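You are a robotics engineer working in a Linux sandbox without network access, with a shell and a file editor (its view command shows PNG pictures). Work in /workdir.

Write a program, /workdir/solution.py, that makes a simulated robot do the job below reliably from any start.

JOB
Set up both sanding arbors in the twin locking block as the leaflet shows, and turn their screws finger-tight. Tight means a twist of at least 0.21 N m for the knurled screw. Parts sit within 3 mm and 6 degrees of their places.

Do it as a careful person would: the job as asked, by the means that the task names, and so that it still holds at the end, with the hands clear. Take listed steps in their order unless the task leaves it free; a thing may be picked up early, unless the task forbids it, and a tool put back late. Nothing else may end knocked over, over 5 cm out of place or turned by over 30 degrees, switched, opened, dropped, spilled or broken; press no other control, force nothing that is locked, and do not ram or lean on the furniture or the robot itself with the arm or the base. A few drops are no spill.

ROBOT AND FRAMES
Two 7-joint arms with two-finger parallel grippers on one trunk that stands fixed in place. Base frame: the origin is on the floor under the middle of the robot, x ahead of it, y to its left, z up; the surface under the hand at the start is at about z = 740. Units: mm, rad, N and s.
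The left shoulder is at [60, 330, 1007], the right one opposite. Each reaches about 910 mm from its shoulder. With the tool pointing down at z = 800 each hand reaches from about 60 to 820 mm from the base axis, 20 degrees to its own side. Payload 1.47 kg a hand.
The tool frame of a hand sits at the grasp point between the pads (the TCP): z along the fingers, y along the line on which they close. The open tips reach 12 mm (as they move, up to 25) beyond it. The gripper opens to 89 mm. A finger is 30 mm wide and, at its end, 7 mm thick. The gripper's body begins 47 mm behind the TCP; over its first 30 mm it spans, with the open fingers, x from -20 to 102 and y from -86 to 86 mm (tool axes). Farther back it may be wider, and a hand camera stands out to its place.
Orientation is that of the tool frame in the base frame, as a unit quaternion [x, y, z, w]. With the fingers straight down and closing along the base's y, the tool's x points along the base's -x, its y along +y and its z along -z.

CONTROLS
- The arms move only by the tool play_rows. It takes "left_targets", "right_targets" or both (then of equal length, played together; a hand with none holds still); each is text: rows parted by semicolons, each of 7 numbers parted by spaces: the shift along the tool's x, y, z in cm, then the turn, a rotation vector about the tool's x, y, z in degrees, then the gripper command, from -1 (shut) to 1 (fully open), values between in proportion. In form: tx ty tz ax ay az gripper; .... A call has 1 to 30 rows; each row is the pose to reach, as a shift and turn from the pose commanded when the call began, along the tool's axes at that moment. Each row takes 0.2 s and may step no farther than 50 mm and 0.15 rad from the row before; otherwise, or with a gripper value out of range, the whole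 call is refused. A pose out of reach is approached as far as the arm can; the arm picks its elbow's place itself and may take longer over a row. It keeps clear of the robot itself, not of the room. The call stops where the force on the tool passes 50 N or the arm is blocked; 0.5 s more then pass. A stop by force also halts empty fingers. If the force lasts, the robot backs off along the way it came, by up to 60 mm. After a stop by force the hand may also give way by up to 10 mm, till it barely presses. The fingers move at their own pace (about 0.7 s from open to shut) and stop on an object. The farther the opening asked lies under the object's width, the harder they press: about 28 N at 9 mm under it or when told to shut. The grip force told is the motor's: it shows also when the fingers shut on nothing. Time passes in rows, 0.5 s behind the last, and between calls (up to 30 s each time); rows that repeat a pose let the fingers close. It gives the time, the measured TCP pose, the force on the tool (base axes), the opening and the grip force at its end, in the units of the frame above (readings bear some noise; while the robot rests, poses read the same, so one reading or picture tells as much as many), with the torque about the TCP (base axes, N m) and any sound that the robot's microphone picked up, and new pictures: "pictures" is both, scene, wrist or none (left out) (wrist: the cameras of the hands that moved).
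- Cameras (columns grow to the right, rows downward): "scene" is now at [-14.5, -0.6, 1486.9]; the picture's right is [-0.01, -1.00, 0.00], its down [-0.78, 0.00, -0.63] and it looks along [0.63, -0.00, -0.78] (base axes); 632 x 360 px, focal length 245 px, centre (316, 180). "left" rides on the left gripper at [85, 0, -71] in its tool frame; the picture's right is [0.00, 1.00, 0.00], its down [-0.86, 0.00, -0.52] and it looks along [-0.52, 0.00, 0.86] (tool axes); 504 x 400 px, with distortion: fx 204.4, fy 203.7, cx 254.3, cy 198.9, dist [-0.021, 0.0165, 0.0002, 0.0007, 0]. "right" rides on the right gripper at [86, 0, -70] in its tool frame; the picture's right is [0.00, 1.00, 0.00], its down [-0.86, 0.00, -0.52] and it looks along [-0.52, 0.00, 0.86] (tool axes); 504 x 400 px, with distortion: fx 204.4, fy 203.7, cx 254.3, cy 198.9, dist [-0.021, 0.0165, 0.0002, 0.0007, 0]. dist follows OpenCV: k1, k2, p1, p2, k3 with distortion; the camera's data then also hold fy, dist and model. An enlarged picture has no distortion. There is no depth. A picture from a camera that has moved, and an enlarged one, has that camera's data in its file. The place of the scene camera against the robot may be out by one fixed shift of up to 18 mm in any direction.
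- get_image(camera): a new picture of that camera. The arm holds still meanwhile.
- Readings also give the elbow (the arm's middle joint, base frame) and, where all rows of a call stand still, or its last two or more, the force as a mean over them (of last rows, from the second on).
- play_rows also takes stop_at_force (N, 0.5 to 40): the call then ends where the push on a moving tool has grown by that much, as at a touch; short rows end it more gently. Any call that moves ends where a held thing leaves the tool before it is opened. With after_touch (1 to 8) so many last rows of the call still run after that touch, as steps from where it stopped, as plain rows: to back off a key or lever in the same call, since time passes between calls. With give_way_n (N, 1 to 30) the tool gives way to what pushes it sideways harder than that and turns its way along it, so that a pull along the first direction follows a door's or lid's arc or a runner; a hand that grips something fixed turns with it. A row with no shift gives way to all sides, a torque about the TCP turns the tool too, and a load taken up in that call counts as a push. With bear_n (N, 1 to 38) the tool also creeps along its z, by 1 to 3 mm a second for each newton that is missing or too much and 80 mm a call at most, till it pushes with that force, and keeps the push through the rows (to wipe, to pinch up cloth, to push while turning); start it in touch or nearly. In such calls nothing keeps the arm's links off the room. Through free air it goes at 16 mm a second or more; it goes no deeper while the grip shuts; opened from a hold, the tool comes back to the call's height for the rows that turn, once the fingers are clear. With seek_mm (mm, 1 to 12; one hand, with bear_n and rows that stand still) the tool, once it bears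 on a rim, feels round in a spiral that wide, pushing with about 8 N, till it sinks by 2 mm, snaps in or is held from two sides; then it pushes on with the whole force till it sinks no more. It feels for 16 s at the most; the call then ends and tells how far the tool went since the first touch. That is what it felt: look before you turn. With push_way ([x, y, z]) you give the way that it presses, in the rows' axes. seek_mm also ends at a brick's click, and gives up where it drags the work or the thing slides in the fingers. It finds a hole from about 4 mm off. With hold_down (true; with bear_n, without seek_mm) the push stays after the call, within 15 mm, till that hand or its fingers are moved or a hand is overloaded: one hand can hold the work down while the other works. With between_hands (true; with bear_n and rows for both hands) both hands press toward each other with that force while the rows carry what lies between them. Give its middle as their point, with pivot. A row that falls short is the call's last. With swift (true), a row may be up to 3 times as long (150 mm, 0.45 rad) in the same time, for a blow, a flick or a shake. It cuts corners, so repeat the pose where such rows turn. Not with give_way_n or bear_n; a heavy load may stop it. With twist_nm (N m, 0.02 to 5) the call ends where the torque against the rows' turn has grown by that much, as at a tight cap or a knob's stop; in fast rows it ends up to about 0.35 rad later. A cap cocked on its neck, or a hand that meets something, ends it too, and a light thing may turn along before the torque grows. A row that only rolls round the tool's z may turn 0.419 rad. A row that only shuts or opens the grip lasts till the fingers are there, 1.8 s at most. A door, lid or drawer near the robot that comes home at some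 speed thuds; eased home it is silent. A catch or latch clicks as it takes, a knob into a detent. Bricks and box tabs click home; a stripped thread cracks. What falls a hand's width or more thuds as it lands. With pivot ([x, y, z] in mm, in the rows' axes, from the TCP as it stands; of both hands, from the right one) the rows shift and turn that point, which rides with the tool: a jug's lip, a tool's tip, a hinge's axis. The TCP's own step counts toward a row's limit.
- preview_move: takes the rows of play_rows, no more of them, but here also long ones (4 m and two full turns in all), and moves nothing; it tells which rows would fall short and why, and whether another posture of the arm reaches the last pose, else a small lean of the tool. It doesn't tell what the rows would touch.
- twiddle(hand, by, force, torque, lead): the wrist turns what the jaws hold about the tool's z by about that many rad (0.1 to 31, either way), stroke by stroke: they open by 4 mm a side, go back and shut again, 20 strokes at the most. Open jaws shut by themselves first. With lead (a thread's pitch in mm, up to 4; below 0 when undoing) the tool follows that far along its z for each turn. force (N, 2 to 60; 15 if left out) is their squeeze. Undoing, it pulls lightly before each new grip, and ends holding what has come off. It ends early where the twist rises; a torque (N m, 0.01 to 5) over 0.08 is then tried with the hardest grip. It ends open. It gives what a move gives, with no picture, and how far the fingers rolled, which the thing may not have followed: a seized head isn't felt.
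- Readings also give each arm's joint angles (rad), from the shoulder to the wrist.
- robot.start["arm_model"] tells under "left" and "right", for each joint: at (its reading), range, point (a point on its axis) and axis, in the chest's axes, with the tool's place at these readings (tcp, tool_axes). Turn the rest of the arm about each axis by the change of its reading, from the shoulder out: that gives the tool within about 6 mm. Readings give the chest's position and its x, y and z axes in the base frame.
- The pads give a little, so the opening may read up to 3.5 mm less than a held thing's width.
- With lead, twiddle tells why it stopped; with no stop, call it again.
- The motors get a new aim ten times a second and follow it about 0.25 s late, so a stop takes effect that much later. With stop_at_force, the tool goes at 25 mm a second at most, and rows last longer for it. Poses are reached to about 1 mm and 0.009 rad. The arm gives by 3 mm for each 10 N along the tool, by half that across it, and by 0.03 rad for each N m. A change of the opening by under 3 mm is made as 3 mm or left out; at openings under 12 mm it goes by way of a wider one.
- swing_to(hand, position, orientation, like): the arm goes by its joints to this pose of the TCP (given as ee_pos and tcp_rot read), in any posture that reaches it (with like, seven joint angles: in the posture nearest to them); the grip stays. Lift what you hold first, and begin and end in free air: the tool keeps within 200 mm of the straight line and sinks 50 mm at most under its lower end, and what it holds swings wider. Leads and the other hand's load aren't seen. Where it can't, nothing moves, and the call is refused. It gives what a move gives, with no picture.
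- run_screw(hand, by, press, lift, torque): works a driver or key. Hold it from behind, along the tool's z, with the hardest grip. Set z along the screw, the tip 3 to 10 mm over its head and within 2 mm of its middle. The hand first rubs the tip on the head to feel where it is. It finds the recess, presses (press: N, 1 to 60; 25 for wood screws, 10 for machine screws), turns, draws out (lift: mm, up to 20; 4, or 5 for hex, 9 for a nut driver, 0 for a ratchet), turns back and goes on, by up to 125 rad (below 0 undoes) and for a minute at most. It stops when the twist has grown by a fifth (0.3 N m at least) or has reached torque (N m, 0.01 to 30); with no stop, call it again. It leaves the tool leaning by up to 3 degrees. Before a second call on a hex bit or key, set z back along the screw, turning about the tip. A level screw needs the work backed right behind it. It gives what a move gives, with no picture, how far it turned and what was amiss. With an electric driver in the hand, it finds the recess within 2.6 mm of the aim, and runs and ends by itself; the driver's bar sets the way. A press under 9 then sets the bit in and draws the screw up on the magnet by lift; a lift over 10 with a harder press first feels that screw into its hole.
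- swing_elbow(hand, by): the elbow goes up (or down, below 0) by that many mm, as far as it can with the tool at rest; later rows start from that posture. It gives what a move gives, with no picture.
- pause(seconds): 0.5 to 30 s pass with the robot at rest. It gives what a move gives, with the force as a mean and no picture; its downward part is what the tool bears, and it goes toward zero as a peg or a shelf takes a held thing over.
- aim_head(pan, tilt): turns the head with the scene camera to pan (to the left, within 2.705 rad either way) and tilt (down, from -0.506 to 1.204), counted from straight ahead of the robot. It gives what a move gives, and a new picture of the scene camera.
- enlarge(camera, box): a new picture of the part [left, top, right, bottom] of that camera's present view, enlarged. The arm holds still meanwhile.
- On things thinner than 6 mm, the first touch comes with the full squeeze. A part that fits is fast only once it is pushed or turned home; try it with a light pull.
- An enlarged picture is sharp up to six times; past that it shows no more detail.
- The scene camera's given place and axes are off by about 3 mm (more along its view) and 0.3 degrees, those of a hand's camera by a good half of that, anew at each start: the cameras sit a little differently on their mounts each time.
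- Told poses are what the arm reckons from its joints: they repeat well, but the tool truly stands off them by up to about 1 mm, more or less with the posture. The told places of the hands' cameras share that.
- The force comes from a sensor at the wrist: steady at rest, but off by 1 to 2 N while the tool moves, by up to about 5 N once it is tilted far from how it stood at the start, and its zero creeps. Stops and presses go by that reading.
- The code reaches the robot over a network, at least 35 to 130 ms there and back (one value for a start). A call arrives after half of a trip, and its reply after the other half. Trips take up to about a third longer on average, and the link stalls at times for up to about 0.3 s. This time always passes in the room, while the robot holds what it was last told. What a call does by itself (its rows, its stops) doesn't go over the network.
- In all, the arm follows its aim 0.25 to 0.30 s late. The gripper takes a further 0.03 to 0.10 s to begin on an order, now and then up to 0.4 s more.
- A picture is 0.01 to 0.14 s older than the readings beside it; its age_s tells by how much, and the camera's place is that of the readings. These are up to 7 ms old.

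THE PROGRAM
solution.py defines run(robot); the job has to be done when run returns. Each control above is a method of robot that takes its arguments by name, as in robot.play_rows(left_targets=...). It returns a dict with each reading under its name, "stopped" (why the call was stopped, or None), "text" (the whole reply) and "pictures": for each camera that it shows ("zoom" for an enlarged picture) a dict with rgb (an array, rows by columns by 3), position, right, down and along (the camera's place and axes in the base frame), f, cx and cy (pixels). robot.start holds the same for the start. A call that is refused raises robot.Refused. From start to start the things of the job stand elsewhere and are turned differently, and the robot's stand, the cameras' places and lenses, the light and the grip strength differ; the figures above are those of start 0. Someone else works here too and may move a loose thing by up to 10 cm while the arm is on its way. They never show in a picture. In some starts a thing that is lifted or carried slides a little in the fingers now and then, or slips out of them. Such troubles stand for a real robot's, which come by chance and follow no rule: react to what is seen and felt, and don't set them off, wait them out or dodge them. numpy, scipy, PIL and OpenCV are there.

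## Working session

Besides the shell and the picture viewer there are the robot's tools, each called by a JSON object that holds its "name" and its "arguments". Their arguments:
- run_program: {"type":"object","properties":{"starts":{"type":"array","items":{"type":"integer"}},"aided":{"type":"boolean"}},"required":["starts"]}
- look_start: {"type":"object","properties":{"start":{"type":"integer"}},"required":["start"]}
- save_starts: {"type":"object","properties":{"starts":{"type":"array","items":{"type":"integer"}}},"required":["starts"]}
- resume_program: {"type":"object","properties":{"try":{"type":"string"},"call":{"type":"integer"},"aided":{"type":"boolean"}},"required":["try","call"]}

Start 0 reads:
clock: 0.0
left_ee_pos: [416.1, 202.8, 1052.6]
left_tcp_rot: [-0.001, 1.0, -0.001, 0.001]
left_ft_force: [0.0, 0.0, 0.0]
left_torque: [0.0, 0.0, 0.0]
left_grip_width: 89.0
left_gripper_force: 0.1
left_joint angles: [1.471, -0.606, -0.86, 2.117, -0.449, 1.459, -2.377]
left_elbow: [86.0, 472.1, 1267.1]
right_ee_pos: [376.3, -108.7, 1065.5]
right_tcp_rot: [-0.001, 1.0, 0.0, 0.0]
right_ft_force: [0.0, 0.0, 0.0]
right_torque: [0.0, 0.0, 0.0]
right_grip_width: 89.0
right_gripper_force: 0.0
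right_joint angles: [0.993, -0.335, -0.321, 2.077, -0.105, 1.384, -2.433]
right_elbow: [46.9, -380.0, 1300.1]
chest position: [0.0, -0.2, 1006.9]
chest axes: [[1.0, 0.0004, 0.0], [-0.0004, 1.0, 0.0], [0.0, 0.0, 1.0]]
head pan, tilt: [-0.007, 0.888]
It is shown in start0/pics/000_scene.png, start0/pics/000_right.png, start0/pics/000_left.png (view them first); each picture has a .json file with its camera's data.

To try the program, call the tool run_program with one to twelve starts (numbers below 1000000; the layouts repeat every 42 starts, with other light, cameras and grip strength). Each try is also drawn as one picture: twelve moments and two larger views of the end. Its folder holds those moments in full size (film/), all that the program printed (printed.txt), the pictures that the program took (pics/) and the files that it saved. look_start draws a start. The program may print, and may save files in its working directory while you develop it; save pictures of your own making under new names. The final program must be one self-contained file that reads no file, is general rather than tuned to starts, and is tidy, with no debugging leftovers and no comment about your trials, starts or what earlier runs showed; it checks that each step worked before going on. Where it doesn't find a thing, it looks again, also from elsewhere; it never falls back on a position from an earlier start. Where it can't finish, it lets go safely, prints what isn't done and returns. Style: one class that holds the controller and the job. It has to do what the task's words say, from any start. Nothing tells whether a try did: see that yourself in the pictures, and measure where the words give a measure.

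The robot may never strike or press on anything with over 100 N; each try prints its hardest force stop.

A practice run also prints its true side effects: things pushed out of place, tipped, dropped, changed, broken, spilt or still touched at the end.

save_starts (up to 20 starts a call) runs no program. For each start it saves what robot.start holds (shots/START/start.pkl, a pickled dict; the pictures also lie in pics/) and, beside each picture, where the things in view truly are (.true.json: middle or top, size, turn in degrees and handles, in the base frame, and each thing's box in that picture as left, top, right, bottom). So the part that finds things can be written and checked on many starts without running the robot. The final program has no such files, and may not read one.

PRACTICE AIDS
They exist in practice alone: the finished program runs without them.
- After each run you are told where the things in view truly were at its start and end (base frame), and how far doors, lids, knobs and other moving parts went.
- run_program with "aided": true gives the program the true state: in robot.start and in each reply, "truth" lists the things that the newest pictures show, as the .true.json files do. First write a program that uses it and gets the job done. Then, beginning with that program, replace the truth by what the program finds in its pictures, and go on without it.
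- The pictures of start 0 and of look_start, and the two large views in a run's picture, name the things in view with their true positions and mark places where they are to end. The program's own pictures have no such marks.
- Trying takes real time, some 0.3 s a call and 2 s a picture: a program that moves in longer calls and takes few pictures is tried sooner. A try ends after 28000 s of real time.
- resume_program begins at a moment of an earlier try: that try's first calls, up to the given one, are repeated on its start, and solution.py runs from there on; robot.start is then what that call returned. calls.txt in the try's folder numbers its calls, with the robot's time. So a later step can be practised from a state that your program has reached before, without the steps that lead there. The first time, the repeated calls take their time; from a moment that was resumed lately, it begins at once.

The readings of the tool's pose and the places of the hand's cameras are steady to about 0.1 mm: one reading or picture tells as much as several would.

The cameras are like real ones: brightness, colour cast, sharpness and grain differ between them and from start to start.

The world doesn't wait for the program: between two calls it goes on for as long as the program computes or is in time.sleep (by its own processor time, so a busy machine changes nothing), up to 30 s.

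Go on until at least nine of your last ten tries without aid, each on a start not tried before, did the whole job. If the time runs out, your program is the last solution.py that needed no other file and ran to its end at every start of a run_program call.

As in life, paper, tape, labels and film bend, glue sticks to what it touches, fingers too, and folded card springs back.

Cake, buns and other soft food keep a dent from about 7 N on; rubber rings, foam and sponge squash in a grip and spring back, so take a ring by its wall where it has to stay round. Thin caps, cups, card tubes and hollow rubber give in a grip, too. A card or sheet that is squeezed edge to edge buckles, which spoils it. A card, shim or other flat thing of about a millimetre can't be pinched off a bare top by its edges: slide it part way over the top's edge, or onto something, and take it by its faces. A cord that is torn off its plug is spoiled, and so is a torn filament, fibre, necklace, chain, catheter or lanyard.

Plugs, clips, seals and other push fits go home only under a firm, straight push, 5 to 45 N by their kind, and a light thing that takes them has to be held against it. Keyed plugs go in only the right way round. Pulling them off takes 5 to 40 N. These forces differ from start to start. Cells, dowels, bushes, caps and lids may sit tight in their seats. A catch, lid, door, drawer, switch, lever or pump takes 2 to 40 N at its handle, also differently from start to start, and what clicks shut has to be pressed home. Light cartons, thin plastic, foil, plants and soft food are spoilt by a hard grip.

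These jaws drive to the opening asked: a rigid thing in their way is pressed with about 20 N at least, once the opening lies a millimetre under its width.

```bash
cd /workdir; ls -laR . | head -50; nproc; free -g; python3 -c "import cv2, numpy, scipy; print(cv2.__version__, numpy.__version__, scipy.__version__)"
```

```text
.:
total 16
drwxr-xr-x  4 agent agent 4096 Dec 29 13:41 .
drwxr-xr-x 22 root  root  4096 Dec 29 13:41 ..
drwxr-xr-x  2 agent agent 4096 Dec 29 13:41 pics
drwxr-xr-x  3 agent agent 4096 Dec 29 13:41 start0

./pics:
total 8
drwxr-xr-x 2 agent agent 4096 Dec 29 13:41 .
drwxr-xr-x 4 agent agent 4096 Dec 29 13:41 ..

./start0:
total 12
drwxr-xr-x 3 agent agent 4096 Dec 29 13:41 .
drwxr-xr-x 4 agent agent 4096 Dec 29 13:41 ..
drwxr-xr-x 2 agent agent 4096 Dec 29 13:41 pics

./start0/pics:
total 916
drwxr-xr-x 2 agent agent   4096 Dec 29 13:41 .
drwxr-xr-x 3 agent agent   4096 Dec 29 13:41 ..
-rw-r--r-- 1 agent agent    272 Jan  1  1970 000_left.json
-rw-r--r-- 1 agent agent 282620 Jan  1  1970 000_left.png
-rw-r--r-- 1 agent agent    270 Jan  1  1970 000_right.json
-rw-r--r-- 1 agent agent 281545 Jan  1  1970 000_right.png
-rw-r--r-- 1 agent agent    191 Jan  1  1970 000_scene.json
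-rw-r--r-- 1 agent agent 348756 Jan  1  1970 000_scene.png
2
               total        used        free      shared  buff/cache   available
Mem:               3           0           3           0           0           3
Swap:              0           0           0
4.12.0 2.3.5 1.16.1
```

View /workdir/start0/pics/000_scene.png

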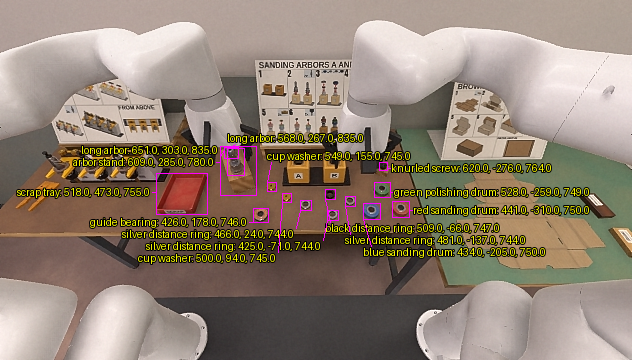

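View /workdir/start0/pics/000_right.png

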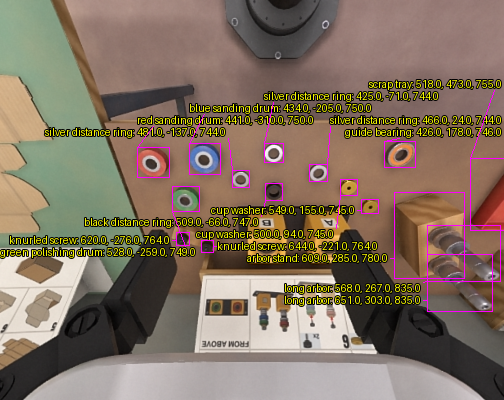

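View /workdir/start0/pics/000_left.png

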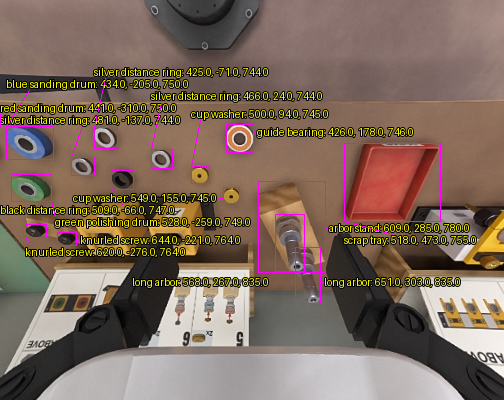

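{"name": "save_starts", "arguments": {"starts": [0,1,2,3,4,5,6,7,8,9,10,11,12,13,14,15,16,17,18,19]}}

```text
shots/0: start.pkl, pics/000_scene.true.json, pics/000_right.true.json, pics/000_left.true.json
shots/1: start.pkl, pics/000_scene.true.json, pics/000_right.true.json, pics/000_left.true.json
shots/2: start.pkl, pics/000_scene.true.json, pics/000_right.true.json, pics/000_left.true.json
shots/3: start.pkl, pics/000_scene.true.json, pics/000_right.true.json, pics/000_left.true.json
shots/4: start.pkl, pics/000_scene.true.json, pics/000_right.true.json, pics/000_left.true.json
shots/5: start.pkl, pics/000_scene.true.json, pics/000_right.true.json, pics/000_left.true.json
shots/6: start.pkl, pics/000_scene.true.json, pics/000_right.true.json, pics/000_left.true.json
shots/7: start.pkl, pics/000_scene.true.json, pics/000_right.true.json, pics/000_left.true.json
shots/8: start.pkl, pics/000_scene.true.json, pics/000_right.true.json, pics/000_left.true.json
shots/9: start.pkl, pics/000_scene.true.json, pics/000_right.true.json, pics/000_left.true.json
shots/10: start.pkl, pics/000_scene.true.json, pics/000_right.true.json, pics/000_left.true.json
shots/11: start.pkl, pics/000_scene.true.json, pics/000_right.true.json, pics/000_left.true.json
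shots/12: start.pkl, pics/000_scene.true.json, pics/000_right.true.json, pics/000_left.true.json
shots/13: start.pkl, pics/000_scene.true.json, pics/000_right.true.json, pics/000_left.true.json
shots/14: start.pkl, pics/000_scene.true.json, pics/000_right.true.json, pics/000_left.true.json
shots/15: start.pkl, pics/000_scene.true.json, pics/000_right.true.json, pics/000_left.true.json
shots/16: start.pkl, pics/000_scene.true.json, pics/000_right.true.json, pics/000_left.true.json
shots/17: start.pkl, pics/000_scene.true.json, pics/000_right.true.json, pics/000_left.true.json
shots/18: start.pkl, pics/000_scene.true.json, pics/000_right.true.json, pics/000_left.true.json
shots/19: start.pkl, pics/000_scene.true.json, pics/000_right.true.json, pics/000_left.true.json
```

```bash
cd /workdir; cat start0/pics/*.json; ls shots shots/0 shots/0/pics; cat shots/0/pics/*scene.true.json
```

```text
{"position": [331.4, 203.0, 1122.7], "right": [-0.0018, 1.0, -0.0014], "down": [0.8552, 0.0023, 0.5183], "along": [0.5183, -0.0002, -0.8552], "f": 204.4, "cx": 254.3, "cy": 198.9, "fy": 203.7, "dist": [-0.021, 0.0165, 0.0002, 0.0007, 0], "model": "radial", "age_s": 0.032}{"position": [291.4, -108.5, 1135.5], "right": [-0.0012, 1.0, 0.0004], "down": [0.8559, 0.0008, 0.5172], "along": [0.5172, 0.001, -0.8559], "f": 204.4, "cx": 254.3, "cy": 198.9, "fy": 203.7, "dist": [-0.021, 0.0165, 0.0002, 0.0007, 0], "model": "radial", "age_s": 0.041}{"position": [-14.5, -0.6, 1486.9], "right": [-0.0062, -1.0, 0.0], "down": [-0.7758, 0.0048, -0.631], "along": [0.631, -0.0039, -0.7758], "f": 244.6, "cx": 316.0, "cy": 180.0, "age_s": 0.042}shots:
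0
1
10
11
12
13
14
15
16
17
18
19
2
3
4
5
6
7
8
9

shots/0:
pics
start.pkl

shots/0/pics:
000_left.json
000_left.png
000_left.true.json
000_right.json
000_right.png
000_right.true.json
000_scene.json
000_scene.png
000_scene.true.json
{"time_s": 0.0, "things": [{"name": "long arbor", "centre": [568.0, 267.0, 835.0], "size": [47.0, 42.0, 171.0], "yaw": -66.0, "tilt": 0, "foot_top_z": [750.0, 921.0], "box": [227, 148, 244, 175]}, {"name": "black distance ring", "centre": [509.0, -66.0, 747.0], "size": [36.0, 36.0, 15.0], "yaw": 103.0, "tilt": 0, "foot_top_z": [740.0, 755.0], "box": [325, 189, 335, 199]}, {"name": "guide bearing", "centre": [426.0, 178.0, 746.0], "size": [50.0, 50.0, 12.0], "yaw": 125.0, "tilt": 0, "foot_top_z": [740.0, 752.0], "box": [253, 208, 268, 222]}, {"name": "silver distance ring", "centre": [481.0, -137.0, 744.0], "size": [36.0, 36.0, 9.0], "yaw": 116.0, "tilt": 0, "foot_top_z": [740.0, 749.0], "box": [345, 196, 355, 206]}, {"name": "red sanding drum", "centre": [441.0, -310.0, 750.0], "size": [56.0, 56.0, 20.0], "yaw": 104.0, "tilt": 0, "foot_top_z": [740.0, 760.0], "box": [392, 201, 409, 217]}, {"name": "cup washer", "centre": [549.0, 155.0, 745.0], "size": [34.0, 34.0, 10.0], "yaw": 97.0, "tilt": 0, "foot_top_z": [740.0, 750.0], "box": [267, 182, 276, 191]}, {"name": "long arbor", "centre": [651.0, 303.0, 835.0], "size": [47.0, 42.0, 171.0], "yaw": -41.0, "tilt": 0, "foot_top_z": [750.0, 921.0], "box": [224, 147, 238, 158]}, {"name": "silver distance ring", "centre": [466.0, 24.0, 744.0], "size": [36.0, 36.0, 9.0], "yaw": 81.0, "tilt": 0, "foot_top_z": [740.0, 749.0], "box": [300, 200, 311, 210]}, {"name": "blue sanding drum", "centre": [434.0, -205.0, 750.0], "size": [56.0, 56.0, 20.0], "yaw": 88.0, "tilt": 0, "foot_top_z": [740.0, 760.0], "box":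 [363, 203, 380, 219]}, {"name": "silver distance ring", "centre": [425.0, -71.0, 744.0], "size": [36.0, 36.0, 9.0], "yaw": 105.0, "tilt": 0, "foot_top_z": [740.0, 749.0], "box": [327, 210, 338, 220]}, {"name": "green polishing drum", "centre": [528.0, -259.0, 749.0], "size": [56.0, 56.0, 18.0], "yaw": 85.0, "tilt": 0, "foot_top_z": [740.0, 758.0], "box": [374, 182, 390, 197]}, {"name": "cup washer", "centre": [500.0, 94.0, 745.0], "size": [34.0, 34.0, 10.0], "yaw": 95.0, "tilt": 0, "foot_top_z": [740.0, 750.0], "box": [282, 193, 291, 202]}, {"name": "knurled screw", "centre": [644.0, -221.0, 764.0], "size": [28.0, 28.0, 37.0], "yaw": 67.0, "tilt": 0, "foot_top_z": [746.0, 783.0]}, {"name": "knurled screw", "centre": [620.0, -276.0, 764.0], "size": [28.0, 28.0, 37.0], "yaw": 67.0, "tilt": 0, "foot_top_z": [746.0, 783.0], "box": [379, 162, 387, 170]}, {"name": "arbor stand", "centre": [609.0, 285.0, 780.0], "size": [80.0, 170.0, 80.0], "yaw": -66.0, "tilt": 0, "foot_top_z": [740.0, 820.0], "box": [220, 146, 256, 195]}, {"name": "scrap tray", "centre": [518.0, 473.0, 755.0], "size": [125.0, 165.0, 30.0], "yaw": -90.0, "tilt": 0, "foot_top_z": [740.0, 770.0], "box": [156, 173, 207, 214]}]}
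```

```bash
cd /workdir; cat > /tmp/a.py <<'E'
import pickle,json,glob
s=pickle.load(open('shots/0/start.pkl','rb'))
for k,v in s.items():
    if k=='pictures':
        for c,p in v.items(): print(c,{a:(b if a!='rgb' else b.shape) for a,b in p.items()})
    else: print(k,repr(v)[:3000])
from PIL import Image
W=Image.new('RGB',(632*3,360*4))
for i in range(12):
    W.paste(Image.open(f'shots/{i}/pics/000_scene.png'),(632*(i%3),360*(i//3)))
W.save('/tmp/m.png')
for i in range(20):
    th={}
    for c in ['scene','left','right']:
        for t in json.load(open(f'shots/{i}/pics/000_{c}.true.json'))['things']:
            th[(t['name'],tuple(t['centre']))]=t
    print(i)
    for k in sorted(th): print('   ',k,th[k]['size'],th[k]['yaw'],th[k]['tilt'],th[k]['foot_top_z']) if i<5 else None
E
python3 /tmp/a.py
```

```text
stopped None
text 'clock: 0.0\nleft_ee_pos: [416.1, 202.8, 1052.6]\nleft_tcp_rot: [-0.001, 1.0, -0.001, 0.001]\nleft_ft_force: [0.0, 0.0, 0.0]\nleft_torque: [0.0, 0.0, 0.0]\nleft_grip_width: 89.0\nleft_gripper_force: 0.1\nleft_joint angles: [1.471, -0.606, -0.86, 2.117, -0.449, 1.459, -2.377]\nleft_elbow: [86.0, 472.1, 1267.1]\nright_ee_pos: [376.3, -108.7, 1065.5]\nright_tcp_rot: [-0.001, 1.0, 0.0, 0.0]\nright_ft_force: [0.0, 0.0, 0.0]\nright_torque: [0.0, 0.0, 0.0]\nright_grip_width: 89.0\nright_gripper_force: 0.0\nright_joint angles: [0.993, -0.335, -0.321, 2.077, -0.105, 1.384, -2.433]\nright_elbow: [46.9, -380.0, 1300.1]\nchest position: [0.0, -0.2, 1006.9]\nchest axes: [[1.0, 0.0004, 0.0], [-0.0004, 1.0, 0.0], [0.0, 0.0, 1.0]]\nhead pan, tilt: [-0.007, 0.888]'
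clock 0.0
left_ee_pos [416.1, 202.8, 1052.6]
left_tcp_rot [-0.001, 1.0, -0.001, 0.001]
left_ft_force [0.0, 0.0, 0.0]
left_torque [0.0, 0.0, 0.0]
left_grip_width 89.0
left_gripper_force 0.1
left_joint angles [1.471, -0.606, -0.86, 2.117, -0.449, 1.459, -2.377]
left_elbow [86.0, 472.1, 1267.1]
right_ee_pos [376.3, -108.7, 1065.5]
right_tcp_rot [-0.001, 1.0, 0.0, 0.0]
right_ft_force [0.0, 0.0, 0.0]
right_torque [0.0, 0.0, 0.0]
right_grip_width 89.0
right_gripper_force 0.0
right_joint angles [0.993, -0.335, -0.321, 2.077, -0.105, 1.384, -2.433]
right_elbow [46.9, -380.0, 1300.1]
chest position [0.0, -0.2, 1006.9]
chest axes [[1.0, 0.0004, 0.0], [-0.0004, 1.0, 0.0], [0.0, 0.0, 1.0]]
head pan, tilt [-0.007, 0.888]
scene {'position': array([-1.4500e+01, -6.0000e-01,  1.4869e+03]), 'right': array([-0.0062, -1.    ,  0.    ]), 'down': array([-0.7758,  0.0048, -0.631 ]), 'along': array([ 0.631 , -0.0039, -0.7758]), 'f': 244.6, 'cx': 316.0, 'cy': 180.0, 'age_s': 0.042, 'rgb': (360, 632, 3)}
right {'position': array([ 291.4, -108.5, 1135.5]), 'right': array([-1.2e-03,  1.0e+00,  4.0e-04]), 'down': array([8.559e-01, 8.000e-04, 5.172e-01]), 'along': array([ 0.5172,  0.001 , -0.8559]), 'f': 204.4, 'cx': 254.3, 'cy': 198.9, 'fy': 203.7, 'dist': array([-0.021 ,  0.0165,  0.0002,  0.0007,  0.    ]), 'model': 'radial', 'age_s': 0.041, 'rgb': (400, 504, 3)}
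left {'position': array([ 331.4,  203. , 1122.7]), 'right': array([-0.0018,  1.    , -0.0014]), 'down': array([0.8552, 0.0023, 0.5183]), 'along': array([ 5.183e-01, -2.000e-04, -8.552e-01]), 'f': 204.4, 'cx': 254.3, 'cy': 198.9, 'fy': 203.7, 'dist': array([-0.021 ,  0.0165,  0.0002,  0.0007,  0.    ]), 'model': 'radial', 'age_s': 0.032, 'rgb': (400, 504, 3)}
arm_model {'left': {'at': [1.47184, -0.60545, -0.85975, 2.11726, -0.44855, 1.45822, -2.37784], 'range': [[-3.05433, 3.05433], [-2.02458, 2.05949], [-3.05433, 3.05433], [-0.05236, 3.15905], [-3.05433, 3.05433], [-1.65806, 3.10669], [-3.05433, 3.05433]], 'point': [[60.0, 330.0, 0.0], [60.0, 330.0, 0.0], [43.5, 495.9, 240.9], [85.9, 471.8, 260.4], [360.8, 255.7, 292.1], [360.8, 255.7, 292.1], [415.9, 203.0, 195.3]], 'axis': [[0.0, 0.0, -1.0], [0.9951, 0.0988, 0.0], [0.0563, -0.5663, -0.8223], [0.5878, 0.6845, -0.4312], [-0.7187, 0.6865, 0.1101], [0.6907, 0.7231, -0.0003], [-0.0014, 0.0017, 1.0]], 'slides': [False, False, False, False, False, False, False], 'tcp': [416.1, 202.8, 45.5], 'tool_axes': [[-1.0, -0.0012, -0.0014], [-0.0012, 1.0, -0.0017], [0.0014, -0.0017, -1.0]]}, 'right': {'at': [0.99257, -0.3351, -0.32044, 2.07764, -0.10542, 1.38405, -2.43369], 'range': [[-3.05433, 3.05433], [-2.02458, 2.05949], [-3.05433, 3.05433], [-0.05236, 3.15905], [-3.05433, 3.05433], [-1.65806, 3.10669], [-3.05433, 3.05433]], 'point': [[60.0, -330.0, 0.0], [60.0, -330.0, 0.0], [7.3, -410.7, 276.7], [46.9, -380.3, 293.1], [318.6, -158.2, 305.3], [318.6, -158.2, 305.3], [376.3, -108.8, 208.3]], 'axis': [[0.0, 0.0, 1.0], [-0.8374, 0.5465, 0.0], [-0.1798, -0.2754, 0.9444], [-0.6322, 0.7678, 0.1036], [0.7461, 0.6394, -0.1855], [-0.6507, 0.7594, 0.0002], [-0.0001, 0.0002, -1.0]], 'slides': [False, False, False, False, False, False, False],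 'tcp': [376.3, -108.7, 58.5], 'tool_axes': [[-1.0, -0.0005, 0.0001], [-0.0005, 1.0, 0.0002], [-0.0001, 0.0002, -1.0]]}}
0
    ('arbor stand', (609.0, 285.0, 780.0)) [80.0, 170.0, 80.0] -66.0 0 [740.0, 820.0]
    ('black distance ring', (509.0, -66.0, 747.0)) [36.0, 36.0, 15.0] 103.0 0 [740.0, 755.0]
    ('blue sanding drum', (434.0, -205.0, 750.0)) [56.0, 56.0, 20.0] 88.0 0 [740.0, 760.0]
    ('cup washer', (500.0, 94.0, 745.0)) [34.0, 34.0, 10.0] 95.0 0 [740.0, 750.0]
    ('cup washer', (549.0, 155.0, 745.0)) [34.0, 34.0, 10.0] 97.0 0 [740.0, 750.0]
    ('green polishing drum', (528.0, -259.0, 749.0)) [56.0, 56.0, 18.0] 85.0 0 [740.0, 758.0]
    ('guide bearing', (426.0, 178.0, 746.0)) [50.0, 50.0, 12.0] 125.0 0 [740.0, 752.0]
    ('knurled screw', (620.0, -276.0, 764.0)) [28.0, 28.0, 37.0] 67.0 0 [746.0, 783.0]
    ('knurled screw', (644.0, -221.0, 764.0)) [28.0, 28.0, 37.0] 67.0 0 [746.0, 783.0]
    ('long arbor', (568.0, 267.0, 835.0)) [47.0, 42.0, 171.0] -66.0 0 [750.0, 921.0]
    ('long arbor', (651.0, 303.0, 835.0)) [47.0, 42.0, 171.0] -41.0 0 [750.0, 921.0]
    ('red sanding drum', (441.0, -310.0, 750.0)) [56.0, 56.0, 20.0] 104.0 0 [740.0, 760.0]
    ('scrap tray', (518.0, 473.0, 755.0)) [125.0, 165.0, 30.0] -90.0 0 [740.0, 770.0]
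    ('silver distance ring', (425.0, -71.0, 744.0)) [36.0, 36.0, 9.0] 105.0 0 [740.0, 749.0]
    ('silver distance ring', (466.0, 24.0, 744.0)) [36.0, 36.0, 9.0] 81.0 0 [740.0, 749.0]
    ('silver distance ring', (481.0, -137.0, 744.0)) [36.0, 36.0, 9.0] 116.0 0 [740.0, 749.0]
1
    ('arbor stand', (530.0, 246.0, 780.0)) [80.0, 170.0, 80.0] -85.0 0 [740.0, 820.0]
    ('black distance ring', (483.0, -79.0, 747.0)) [36.0, 36.0, 15.0] 95.0 0 [740.0, 755.0]
    ('blue sanding drum', (434.0, -170.0, 750.0)) [56.0, 56.0, 20.0] 72.0 0 [740.0, 760.0]
    ('cup washer', (488.0, -20.0, 745.0)) [34.0, 34.0, 10.0] 109.0 0 [740.0, 750.0]
    ('cup washer', (512.0, 71.0, 745.0)) [34.0, 34.0, 10.0] 98.0 0 [740.0, 750.0]
    ('green polishing drum', (518.0, -312.0, 749.0)) [56.0, 56.0, 18.0] 117.0 0 [740.0, 758.0]
    ('guide bearing', (441.0, 145.0, 746.0)) [50.0, 50.0, 12.0] 95.0 0 [740.0, 752.0]
    ('knurled screw', (605.0, -259.0, 764.0)) [28.0, 28.0, 37.0] 66.0 0 [746.0, 783.0]
    ('knurled screw', (629.0, -205.0, 764.0)) [28.0, 28.0, 37.0] 66.0 0 [746.0, 783.0]
    ('long arbor', (485.0, 242.0, 835.0)) [47.0, 42.0, 171.0] -85.0 0 [750.0, 921.0]
    ('long arbor', (575.0, 250.0, 835.0)) [47.0, 42.0, 171.0] -60.0 0 [750.0, 921.0]
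    ('red sanding drum', (422.0, -283.0, 750.0)) [56.0, 56.0, 20.0] 98.0 0 [740.0, 760.0]
    ('scrap tray', (518.0, 473.0, 755.0)) [125.0, 165.0, 30.0] -90.0 0 [740.0, 770.0]
    ('silver distance ring', (410.0, -31.0, 744.0)) [36.0, 36.0, 9.0] 102.0 0 [740.0, 749.0]
    ('silver distance ring', (423.0, -97.0, 744.0)) [36.0, 36.0, 9.0] 82.0 0 [740.0, 749.0]
    ('silver distance ring', (559.0, 155.0, 744.0)) [36.0, 36.0, 9.0] 117.0 0 [740.0, 749.0]
2
    ('arbor stand', (480.0, 247.0, 780.0)) [80.0, 170.0, 80.0] -84.0 0 [740.0, 820.0]
    ('black distance ring', (510.0, -71.0, 747.0)) [36.0, 36.0, 15.0] 78.0 0 [740.0, 755.0]
    ('blue sanding drum', (428.0, -221.0, 750.0)) [56.0, 56.0, 20.0] 81.0 0 [740.0, 760.0]
    ('cup washer', (485.0, 34.0, 745.0)) [34.0, 34.0, 10.0] 89.0 0 [740.0, 750.0]
    ('cup washer', (520.0, 127.0, 745.0)) [34.0, 34.0, 10.0] 126.0 0 [740.0, 750.0]
    ('green polishing drum', (545.0, -281.0, 749.0)) [56.0, 56.0, 18.0] 84.0 0 [740.0, 758.0]
    ('guide bearing', (436.0, 104.0, 746.0)) [50.0, 50.0, 12.0] 105.0 0 [740.0, 752.0]
    ('knurled screw', (623.0, -313.0, 764.0)) [28.0, 28.0, 37.0] 88.0 0 [746.0, 783.0]
    ('knurled screw', (625.0, -253.0, 764.0)) [28.0, 28.0, 37.0] 88.0 0 [746.0, 783.0]
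    ('long arbor', (436.0, 242.0, 835.0)) [47.0, 42.0, 171.0] -84.0 0 [750.0, 921.0]
    ('long arbor', (525.0, 252.0, 835.0)) [47.0, 42.0, 171.0] -59.0 0 [750.0, 921.0]
    ('red sanding drum', (446.0, -325.0, 750.0)) [56.0, 56.0, 20.0] 118.0 0 [740.0, 760.0]
    ('screw stand', (624.0, -283.0, 753.0)) [110.0, 40.0, 26.0] -92.0 0 [740.0, 766.0]
    ('silver distance ring', (418.0, 22.0, 744.0)) [36.0, 36.0, 9.0] 118.0 0 [740.0, 749.0]
    ('silver distance ring', (419.0, -117.0, 744.0)) [36.0, 36.0, 9.0] 107.0 0 [740.0, 749.0]
    ('silver distance ring', (494.0, -143.0, 744.0)) [36.0, 36.0, 9.0] 96.0 0 [740.0, 749.0]
3
    ('arbor stand', (515.0, 240.0, 780.0)) [80.0, 170.0, 80.0] -91.0 0 [740.0, 820.0]
    ('black distance ring', (500.0, -76.0, 747.0)) [36.0, 36.0, 15.0] 114.0 0 [740.0, 755.0]
    ('blue sanding drum', (424.0, -138.0, 750.0)) [56.0, 56.0, 20.0] 92.0 0 [740.0, 760.0]
    ('cup washer', (498.0, 31.0, 745.0)) [34.0, 34.0, 10.0] 60.0 0 [740.0, 750.0]
    ('cup washer', (619.0, 155.0, 745.0)) [34.0, 34.0, 10.0] 110.0 0 [740.0, 750.0]
    ('green polishing drum', (541.0, -285.0, 749.0)) [56.0, 56.0, 18.0] 108.0 0 [740.0, 758.0]
    ('guide bearing', (443.0, 109.0, 746.0)) [50.0, 50.0, 12.0] 103.0 0 [740.0, 752.0]
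    ('knurled screw', (630.0, -257.0, 764.0)) [28.0, 28.0, 37.0] 79.0 0 [746.0, 783.0]
    ('knurled screw', (642.0, -198.0, 764.0)) [28.0, 28.0, 37.0] 79.0 0 [746.0, 783.0]
    ('long arbor', (470.0, 241.0, 835.0)) [47.0, 42.0, 171.0] -91.0 0 [750.0, 921.0]
    ('long arbor', (560.0, 239.0, 835.0)) [47.0, 42.0, 171.0] -66.0 0 [750.0, 921.0]
    ('red sanding drum', (448.0, -292.0, 750.0)) [56.0, 56.0, 20.0] 88.0 0 [740.0, 760.0]
    ('screw stand', (636.0, -227.0, 753.0)) [110.0, 40.0, 26.0] -101.0 0 [740.0, 766.0]
    ('silver distance ring', (402.0, -70.0, 744.0)) [36.0, 36.0, 9.0] 89.0 0 [740.0, 749.0]
    ('silver distance ring', (409.0, 30.0, 744.0)) [36.0, 36.0, 9.0] 105.0 0 [740.0, 749.0]
    ('silver distance ring', (543.0, -190.0, 744.0)) [36.0, 36.0, 9.0] 95.0 0 [740.0, 749.0]
4
    ('arbor stand', (543.0, 254.0, 780.0)) [80.0, 170.0, 80.0] -78.0 0 [740.0, 820.0]
    ('black distance ring', (491.0, -82.0, 747.0)) [36.0, 36.0, 15.0] 108.0 0 [740.0, 755.0]
    ('blue sanding drum', (424.0, -178.0, 750.0)) [56.0, 56.0, 20.0] 101.0 0 [740.0, 760.0]
    ('cup washer', (498.0, -12.0, 745.0)) [34.0, 34.0, 10.0] 99.0 0 [740.0, 750.0]
    ('cup washer', (512.0, 106.0, 745.0)) [34.0, 34.0, 10.0] 57.0 0 [740.0, 750.0]
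    ('green polishing drum', (571.0, -324.0, 749.0)) [56.0, 56.0, 18.0] 80.0 0 [740.0, 758.0]
    ('guide bearing', (437.0, 145.0, 746.0)) [50.0, 50.0, 12.0] 87.0 0 [740.0, 752.0]
    ('knurled screw', (593.0, -249.0, 764.0)) [28.0, 28.0, 37.0] 90.0 0 [746.0, 783.0]
    ('knurled screw', (593.0, -189.0, 764.0)) [28.0, 28.0, 37.0] 90.0 0 [746.0, 783.0]
    ('long arbor', (499.0, 245.0, 835.0)) [47.0, 42.0, 171.0] -78.0 0 [750.0, 921.0]
    ('long arbor', (587.0, 263.0, 835.0)) [47.0, 42.0, 171.0] -53.0 0 [750.0, 921.0]
    ('red sanding drum', (438.0, -320.0, 750.0)) [56.0, 56.0, 20.0] 59.0 0 [740.0, 760.0]
    ('screw stand', (593.0, -219.0, 753.0)) [110.0, 40.0, 26.0] -90.0 0 [740.0, 766.0]
    ('silver distance ring', (418.0, -33.0, 744.0)) [36.0, 36.0, 9.0] 110.0 0 [740.0, 749.0]
    ('silver distance ring', (437.0, 37.0, 744.0)) [36.0, 36.0, 9.0] 62.0 0 [740.0, 749.0]
    ('silver distance ring', (496.0, -158.0, 744.0)) [36.0, 36.0, 9.0] 68.0 0 [740.0, 749.0]
5
6
7
8
9
10
11
12
13
14
15
16
17
18
19
```

View /tmp/m.png

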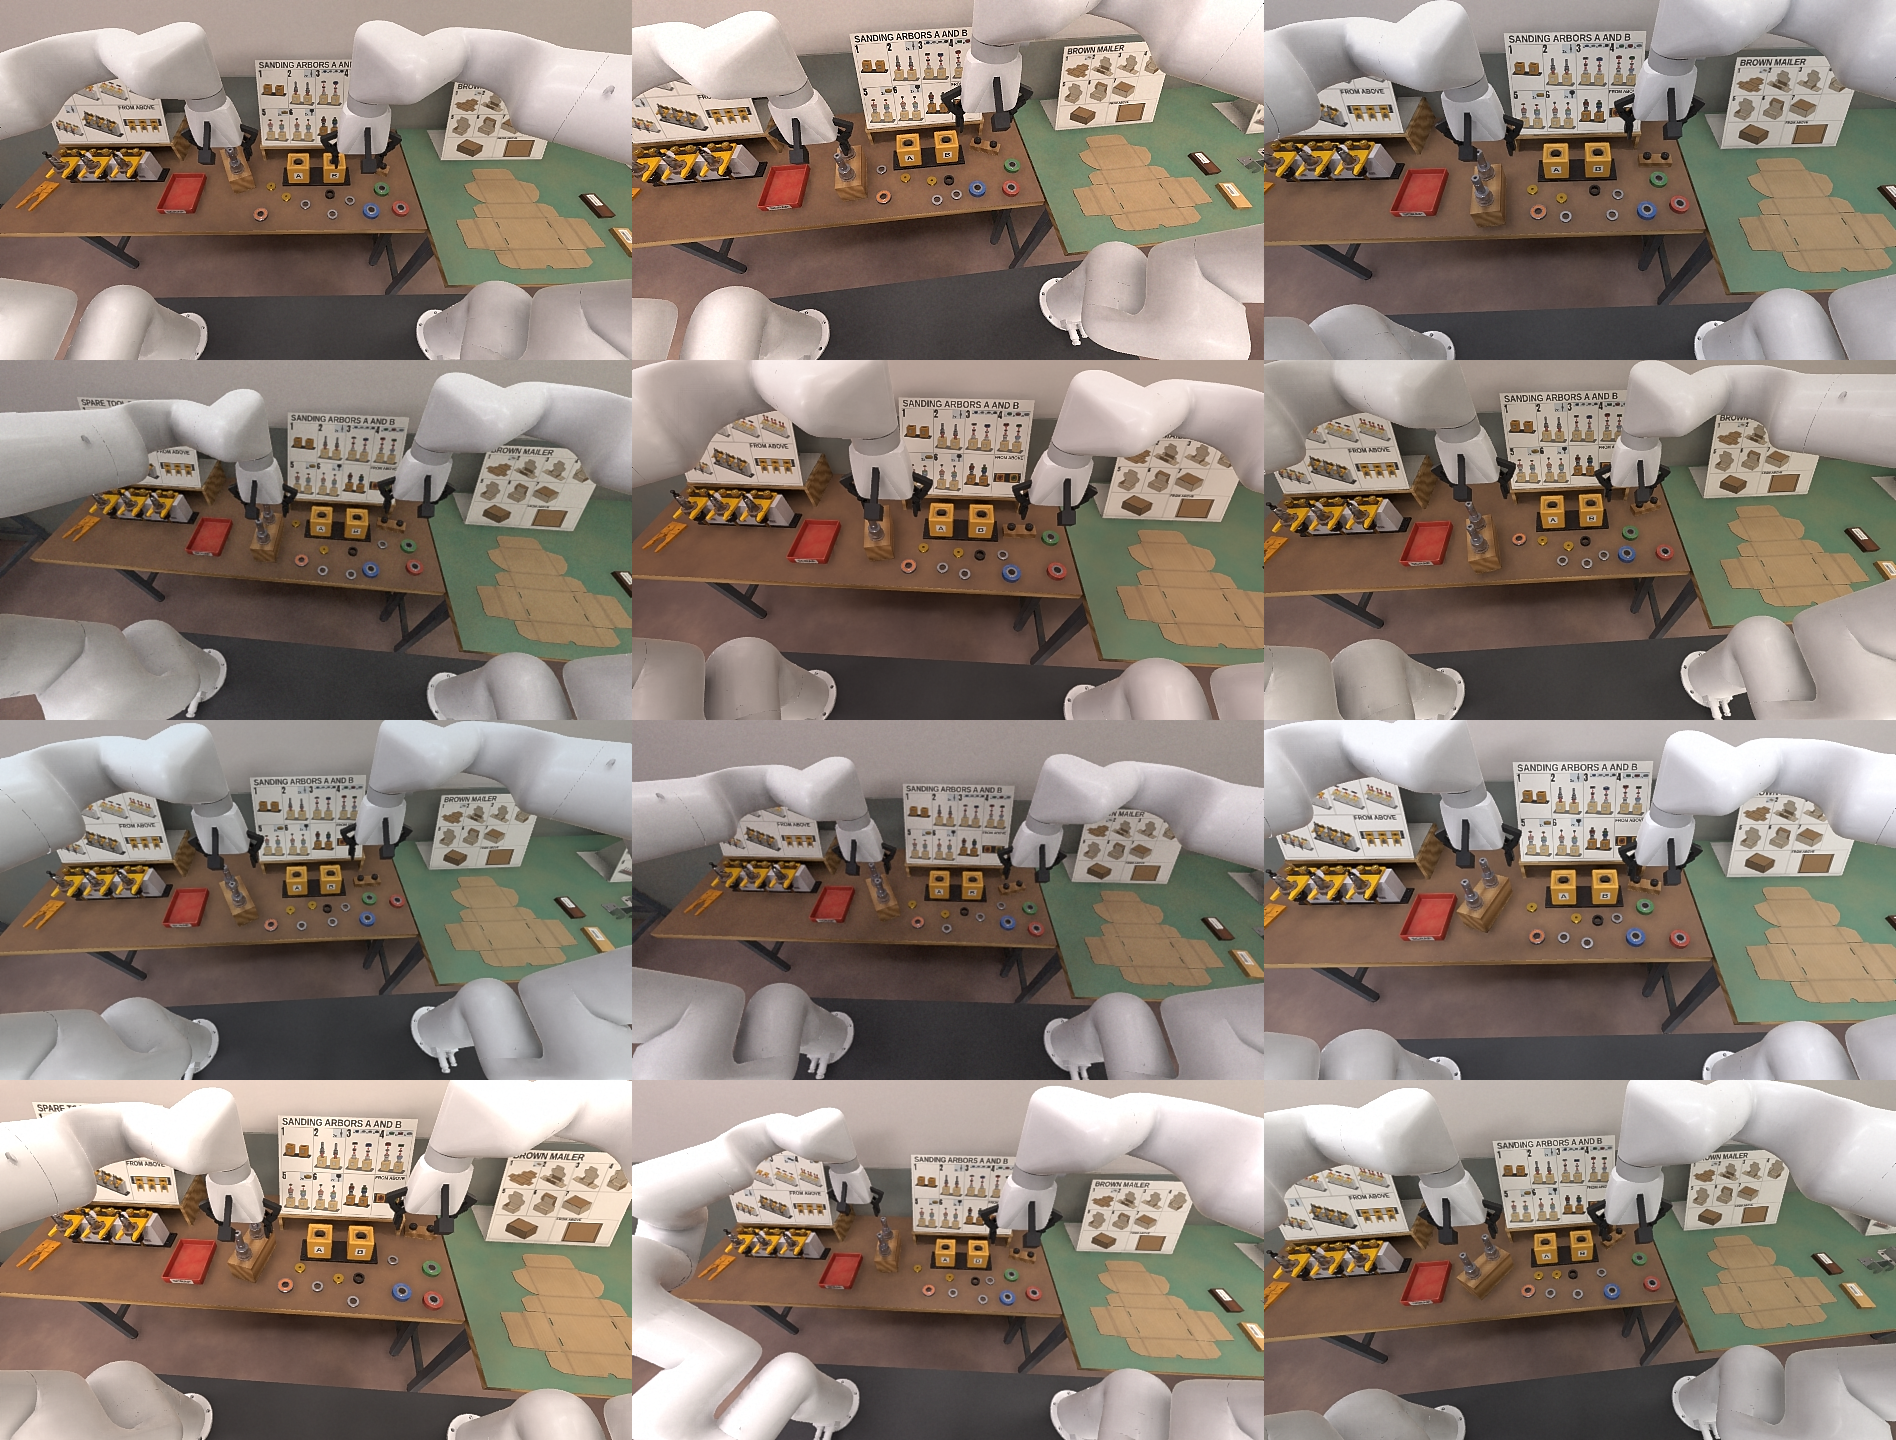

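```bash
cd /workdir; cat > solution.py <<'E'
def run(robot):
    r=robot.enlarge(camera="scene", box=[255,30,415,140])
    print(r['text']); print({k:(v if k!='rgb' else v.shape) for k,v in r['pictures']['zoom'].items()})
    r=robot.enlarge(camera="scene", box=[262,45,337,95])
    r=robot.enlarge(camera="scene", box=[330,45,405,95])
    r=robot.enlarge(camera="scene", box=[262,88,337,138])
    r=robot.enlarge(camera="scene", box=[330,88,405,138])
    r=robot.enlarge(camera="scene", box=[280,135,440,235])
    r=robot.enlarge(camera="scene", box=[200,135,340,235])
    print({k:(v if k!='rgb' else v.shape) for k,v in r['pictures']['zoom'].items()})
E
```

```text
(no output)
```

{"name": "run_program", "arguments": {"starts": [4], "aided": true}}

```text
start 4: the program ran to its end; ended at 1 s after 7 calls; force stops 0; side effects: none; picture: runs/002_start4/film.png
truly, at the start (base frame, mm): long arbor middle [499.0, 245.0, 835.0], turned -78.0 degrees; black distance ring middle [491.0, -82.0, 747.0], turned 108.0 degrees; guide bearing middle [437.0, 145.0, 746.0], turned 87.0 degrees; silver distance ring middle [496.0, -158.0, 744.0], turned 68.0 degrees; red sanding drum middle [438.0, -320.0, 750.0], turned 59.0 degrees; cup washer middle [512.0, 106.0, 745.0], turned 57.0 degrees; long arbor middle [587.0, 263.0, 835.0], turned -53.0 degrees; silver distance ring middle [437.0, 37.0, 744.0], turned 62.0 degrees; blue sanding drum middle [424.0, -178.0, 750.0], turned 101.0 degrees; silver distance ring middle [418.0, -33.0, 744.0], turned 110.0 degrees; green polishing drum middle [571.0, -324.0, 749.0], turned 80.0 degrees; cup washer middle [498.0, -12.0, 745.0], turned 99.0 degrees; knurled screw middle [593.0, -189.0, 764.0], turned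 90.0 degrees; knurled screw middle [593.0, -249.0, 764.0], turned 90.0 degrees; screw stand middle [593.0, -219.0, 753.0], turned -90.0 degrees; arbor stand middle [543.0, 254.0, 780.0], turned -78.0 degrees
truly, at the end (base frame, mm): long arbor middle [499.0, 245.0, 835.0], turned -78.0 degrees; black distance ring middle [491.0, -82.0, 747.0], turned 108.0 degrees; guide bearing middle [437.0, 145.0, 746.0], turned 87.0 degrees; silver distance ring middle [496.0, -158.0, 744.0], turned 68.0 degrees; red sanding drum middle [438.0, -320.0, 750.0], turned 59.0 degrees; cup washer middle [512.0, 106.0, 745.0], turned 57.0 degrees; long arbor middle [587.0, 263.0, 835.0], turned -53.0 degrees; silver distance ring middle [437.0, 37.0, 744.0], turned 62.0 degrees; blue sanding drum middle [424.0, -178.0, 750.0], turned 101.0 degrees; silver distance ring middle [418.0, -33.0, 744.0], turned 110.0 degrees; green polishing drum middle [571.0, -324.0, 749.0], turned 80.0 degrees; cup washer middle [498.0, -12.0, 745.0], turned 99.0 degrees; knurled screw middle [593.0, -189.0, 764.0], turned 90.0 degrees; knurled screw middle [593.0, -249.0, 764.0], turned 90.0 degrees; screw stand middle [593.0, -219.0, 753.0], turned -90.0 degrees; arbor stand middle [543.0, 254.0, 780.0], turned -78.0 degrees
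3.27 times; it has an f, cx and cy of its own
{'position': array([ -16.6,    4.2, 1484.4]), 'right': array([ 0.0493, -0.9988,  0.    ]), 'down': array([-0.7932, -0.0392, -0.6076]), 'along': array([ 0.6069,  0.03  , -0.7942]), 'f': 881.1, 'cx': 253.8, 'cy': 490.9, 'age_s': 0.045, 'rgb': (360, 632, 3)}
{'position': array([ -16.6,    4.2, 1484.4]), 'right': array([ 0.0493, -0.9988,  0.    ]), 'down': array([-0.7932, -0.0392, -0.6076]), 'along': array([ 0.6069,  0.03  , -0.7942]), 'f': 969.2, 'cx': 481.6, 'cy': 162.0, 'age_s': 0.045, 'rgb': (360, 632, 3)}
```

```bash
cd /workdir; ls -R runs/002_start4; cat > /tmp/mont.py <<'E'
import sys
from PIL import Image
out=sys.argv[1]; cols=int(sys.argv[2]); sc=float(sys.argv[3]); fs=sys.argv[4:]
ims=[Image.open(f).convert('RGB') for f in fs]
w=int(max(i.width for i in ims)*sc); h=int(max(i.height for i in ims)*sc)
W=Image.new('RGB',(w*cols,h*((len(ims)+cols-1)//cols)))
for k,i in enumerate(ims):
    W.paste(i.resize((int(i.width*sc),int(i.height*sc)),Image.LANCZOS),(w*(k%cols),h*(k//cols)))
W.save(out)
E
python3 /tmp/mont.py /tmp/m.png 2 1.4 $(ls runs/002_start4/pics/*zoom*.png | sed -n 2,7p)
```

```text
runs/002_start4:
calls.txt
film
film.png
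pics
printed.txt
solution.py

runs/002_start4/film:
00_0s.png
01_0s.png
02_0s.png
03_0s.png
04_0s.png
05_0s.png
06_1s.png
07_1s.png
08_1s.png
09_1s.png
10_1s.png
11_1s.png

runs/002_start4/pics:
000_left.json
000_left.png
000_right.json
000_right.png
000_scene.json
000_scene.png
001_zoom.json
001_zoom.png
002_zoom.json
002_zoom.png
003_zoom.json
003_zoom.png
004_zoom.json
004_zoom.png
005_zoom.json
005_zoom.png
006_zoom.json
006_zoom.png
007_zoom.json
007_zoom.png
```

View /tmp/m.png

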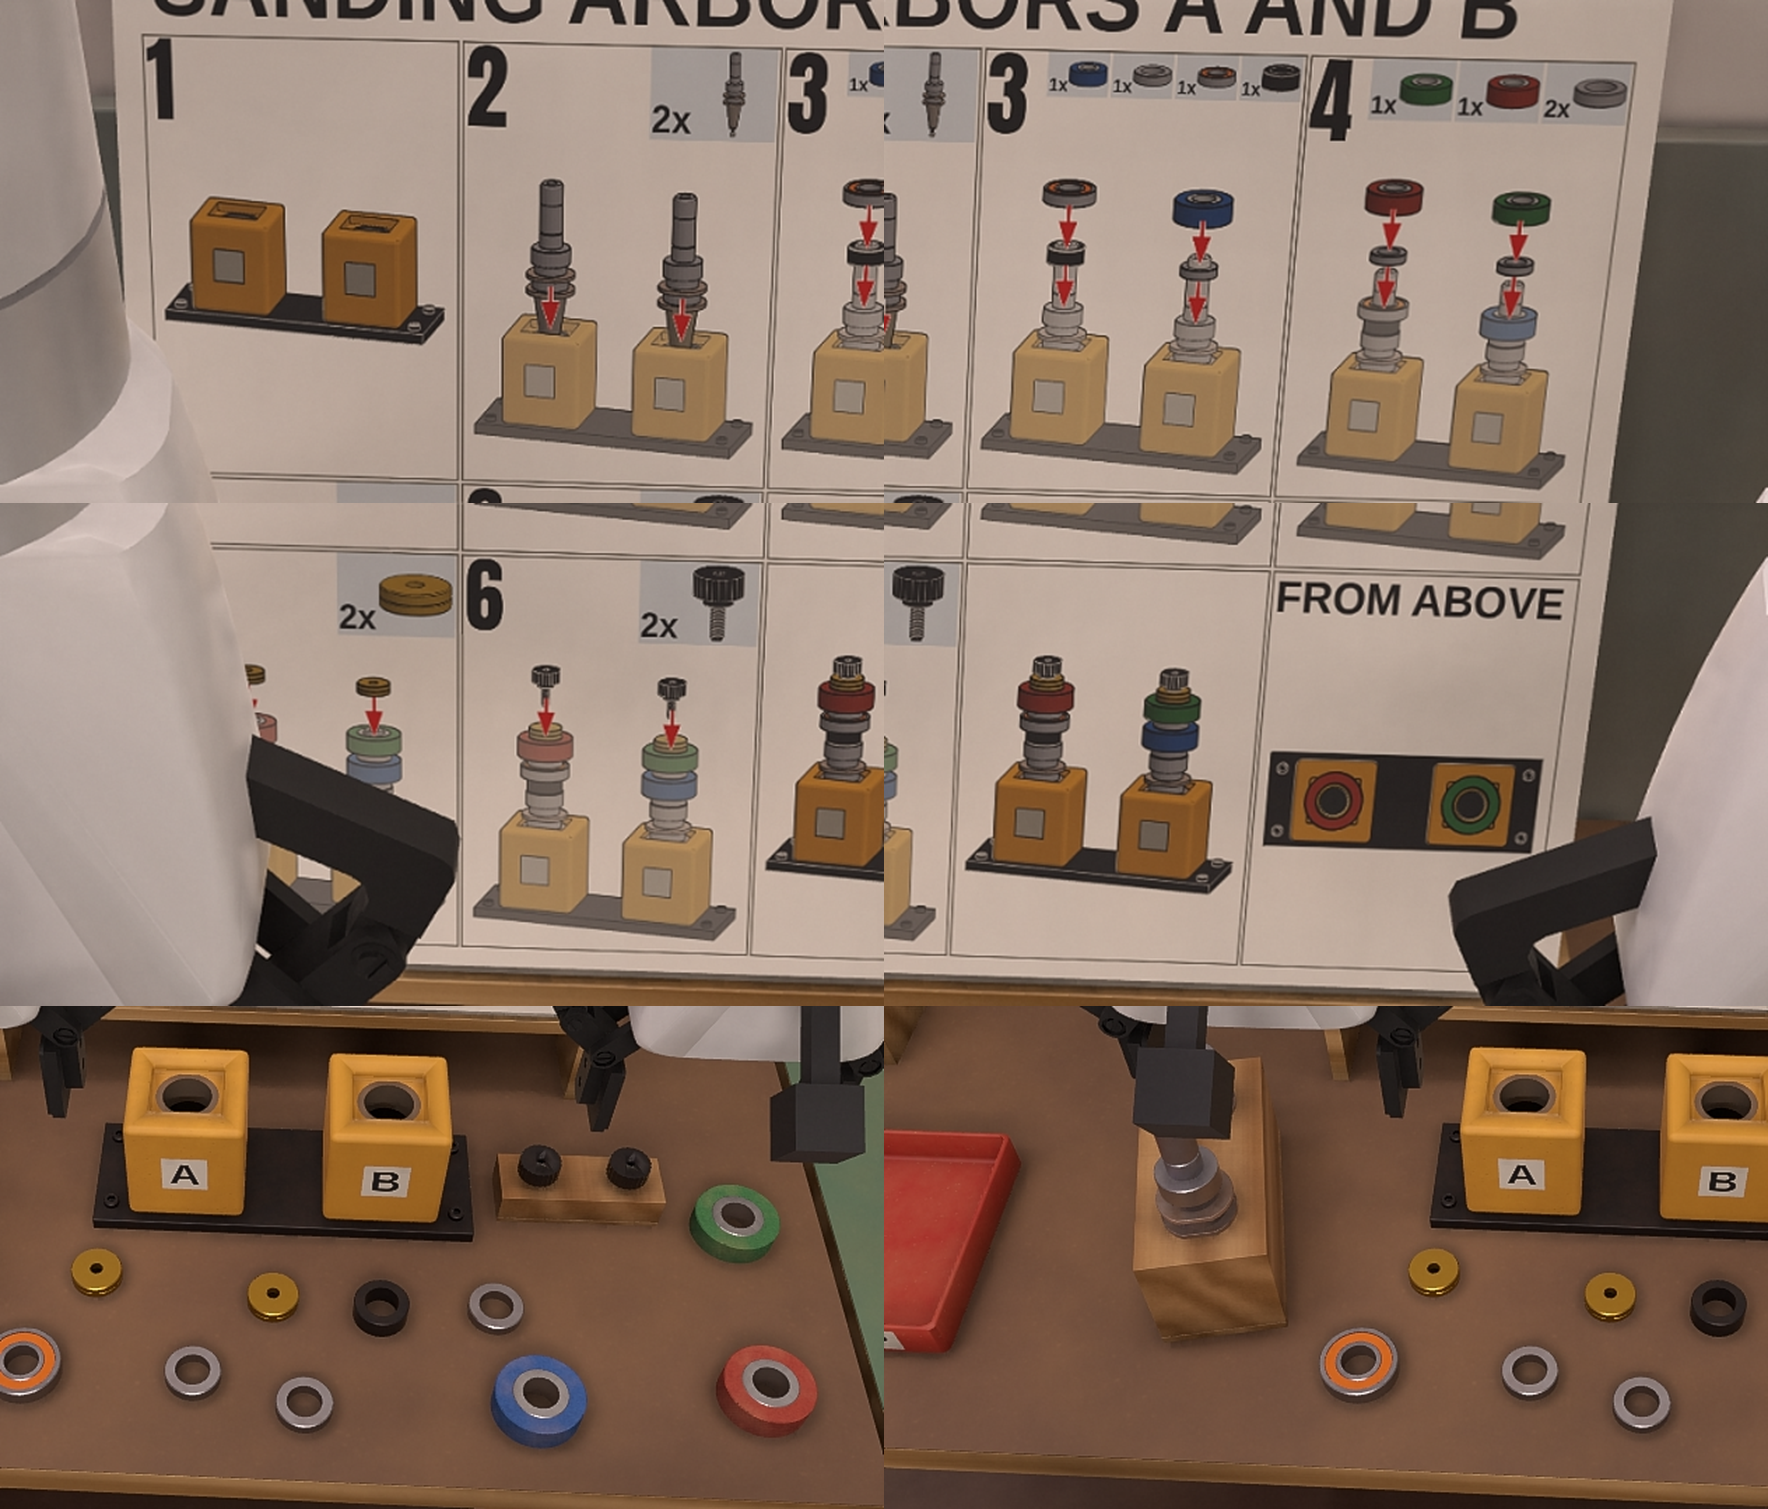

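{"name": "look_start", "arguments": {"start": 4}}

```text
clock: 0.0
left_ee_pos: [369.9, 129.0, 1083.0]
left_tcp_rot: [-0.001, 1.0, 0.0, 0.0]
left_ft_force: [0.0, 0.0, 0.0]
left_torque: [0.0, 0.0, 0.0]
left_grip_width: 88.9
left_gripper_force: 0.0
left_joint angles: [1.065, -0.405, -0.389, 2.072, -0.152, 1.449, -2.417]
left_elbow: [43.0, 402.0, 1294.7]
right_ee_pos: [416.7, -201.3, 1033.7]
right_tcp_rot: [0.0, 1.0, 0.0, 0.0]
right_ft_force: [0.0, 0.0, 0.0]
right_torque: [0.0, 0.0, 0.0]
right_grip_width: 88.9
right_gripper_force: 0.0
right_joint angles: [1.395, -0.555, -0.836, 2.168, -0.408, 1.384, -2.421]
right_elbow: [76.9, -458.9, 1275.1]
chest position: [-0.1, 0.0, 1007.0]
chest axes: [[1.0, 0.0004, 0.0], [-0.0004, 1.0, 0.0], [0.0, 0.0, 1.0]]
head pan, tilt: [0.049, 0.918]
pictures: runs/003_start4/pics/000_scene.png, runs/003_start4/pics/000_right.png, runs/003_start4/pics/000_left.png
```

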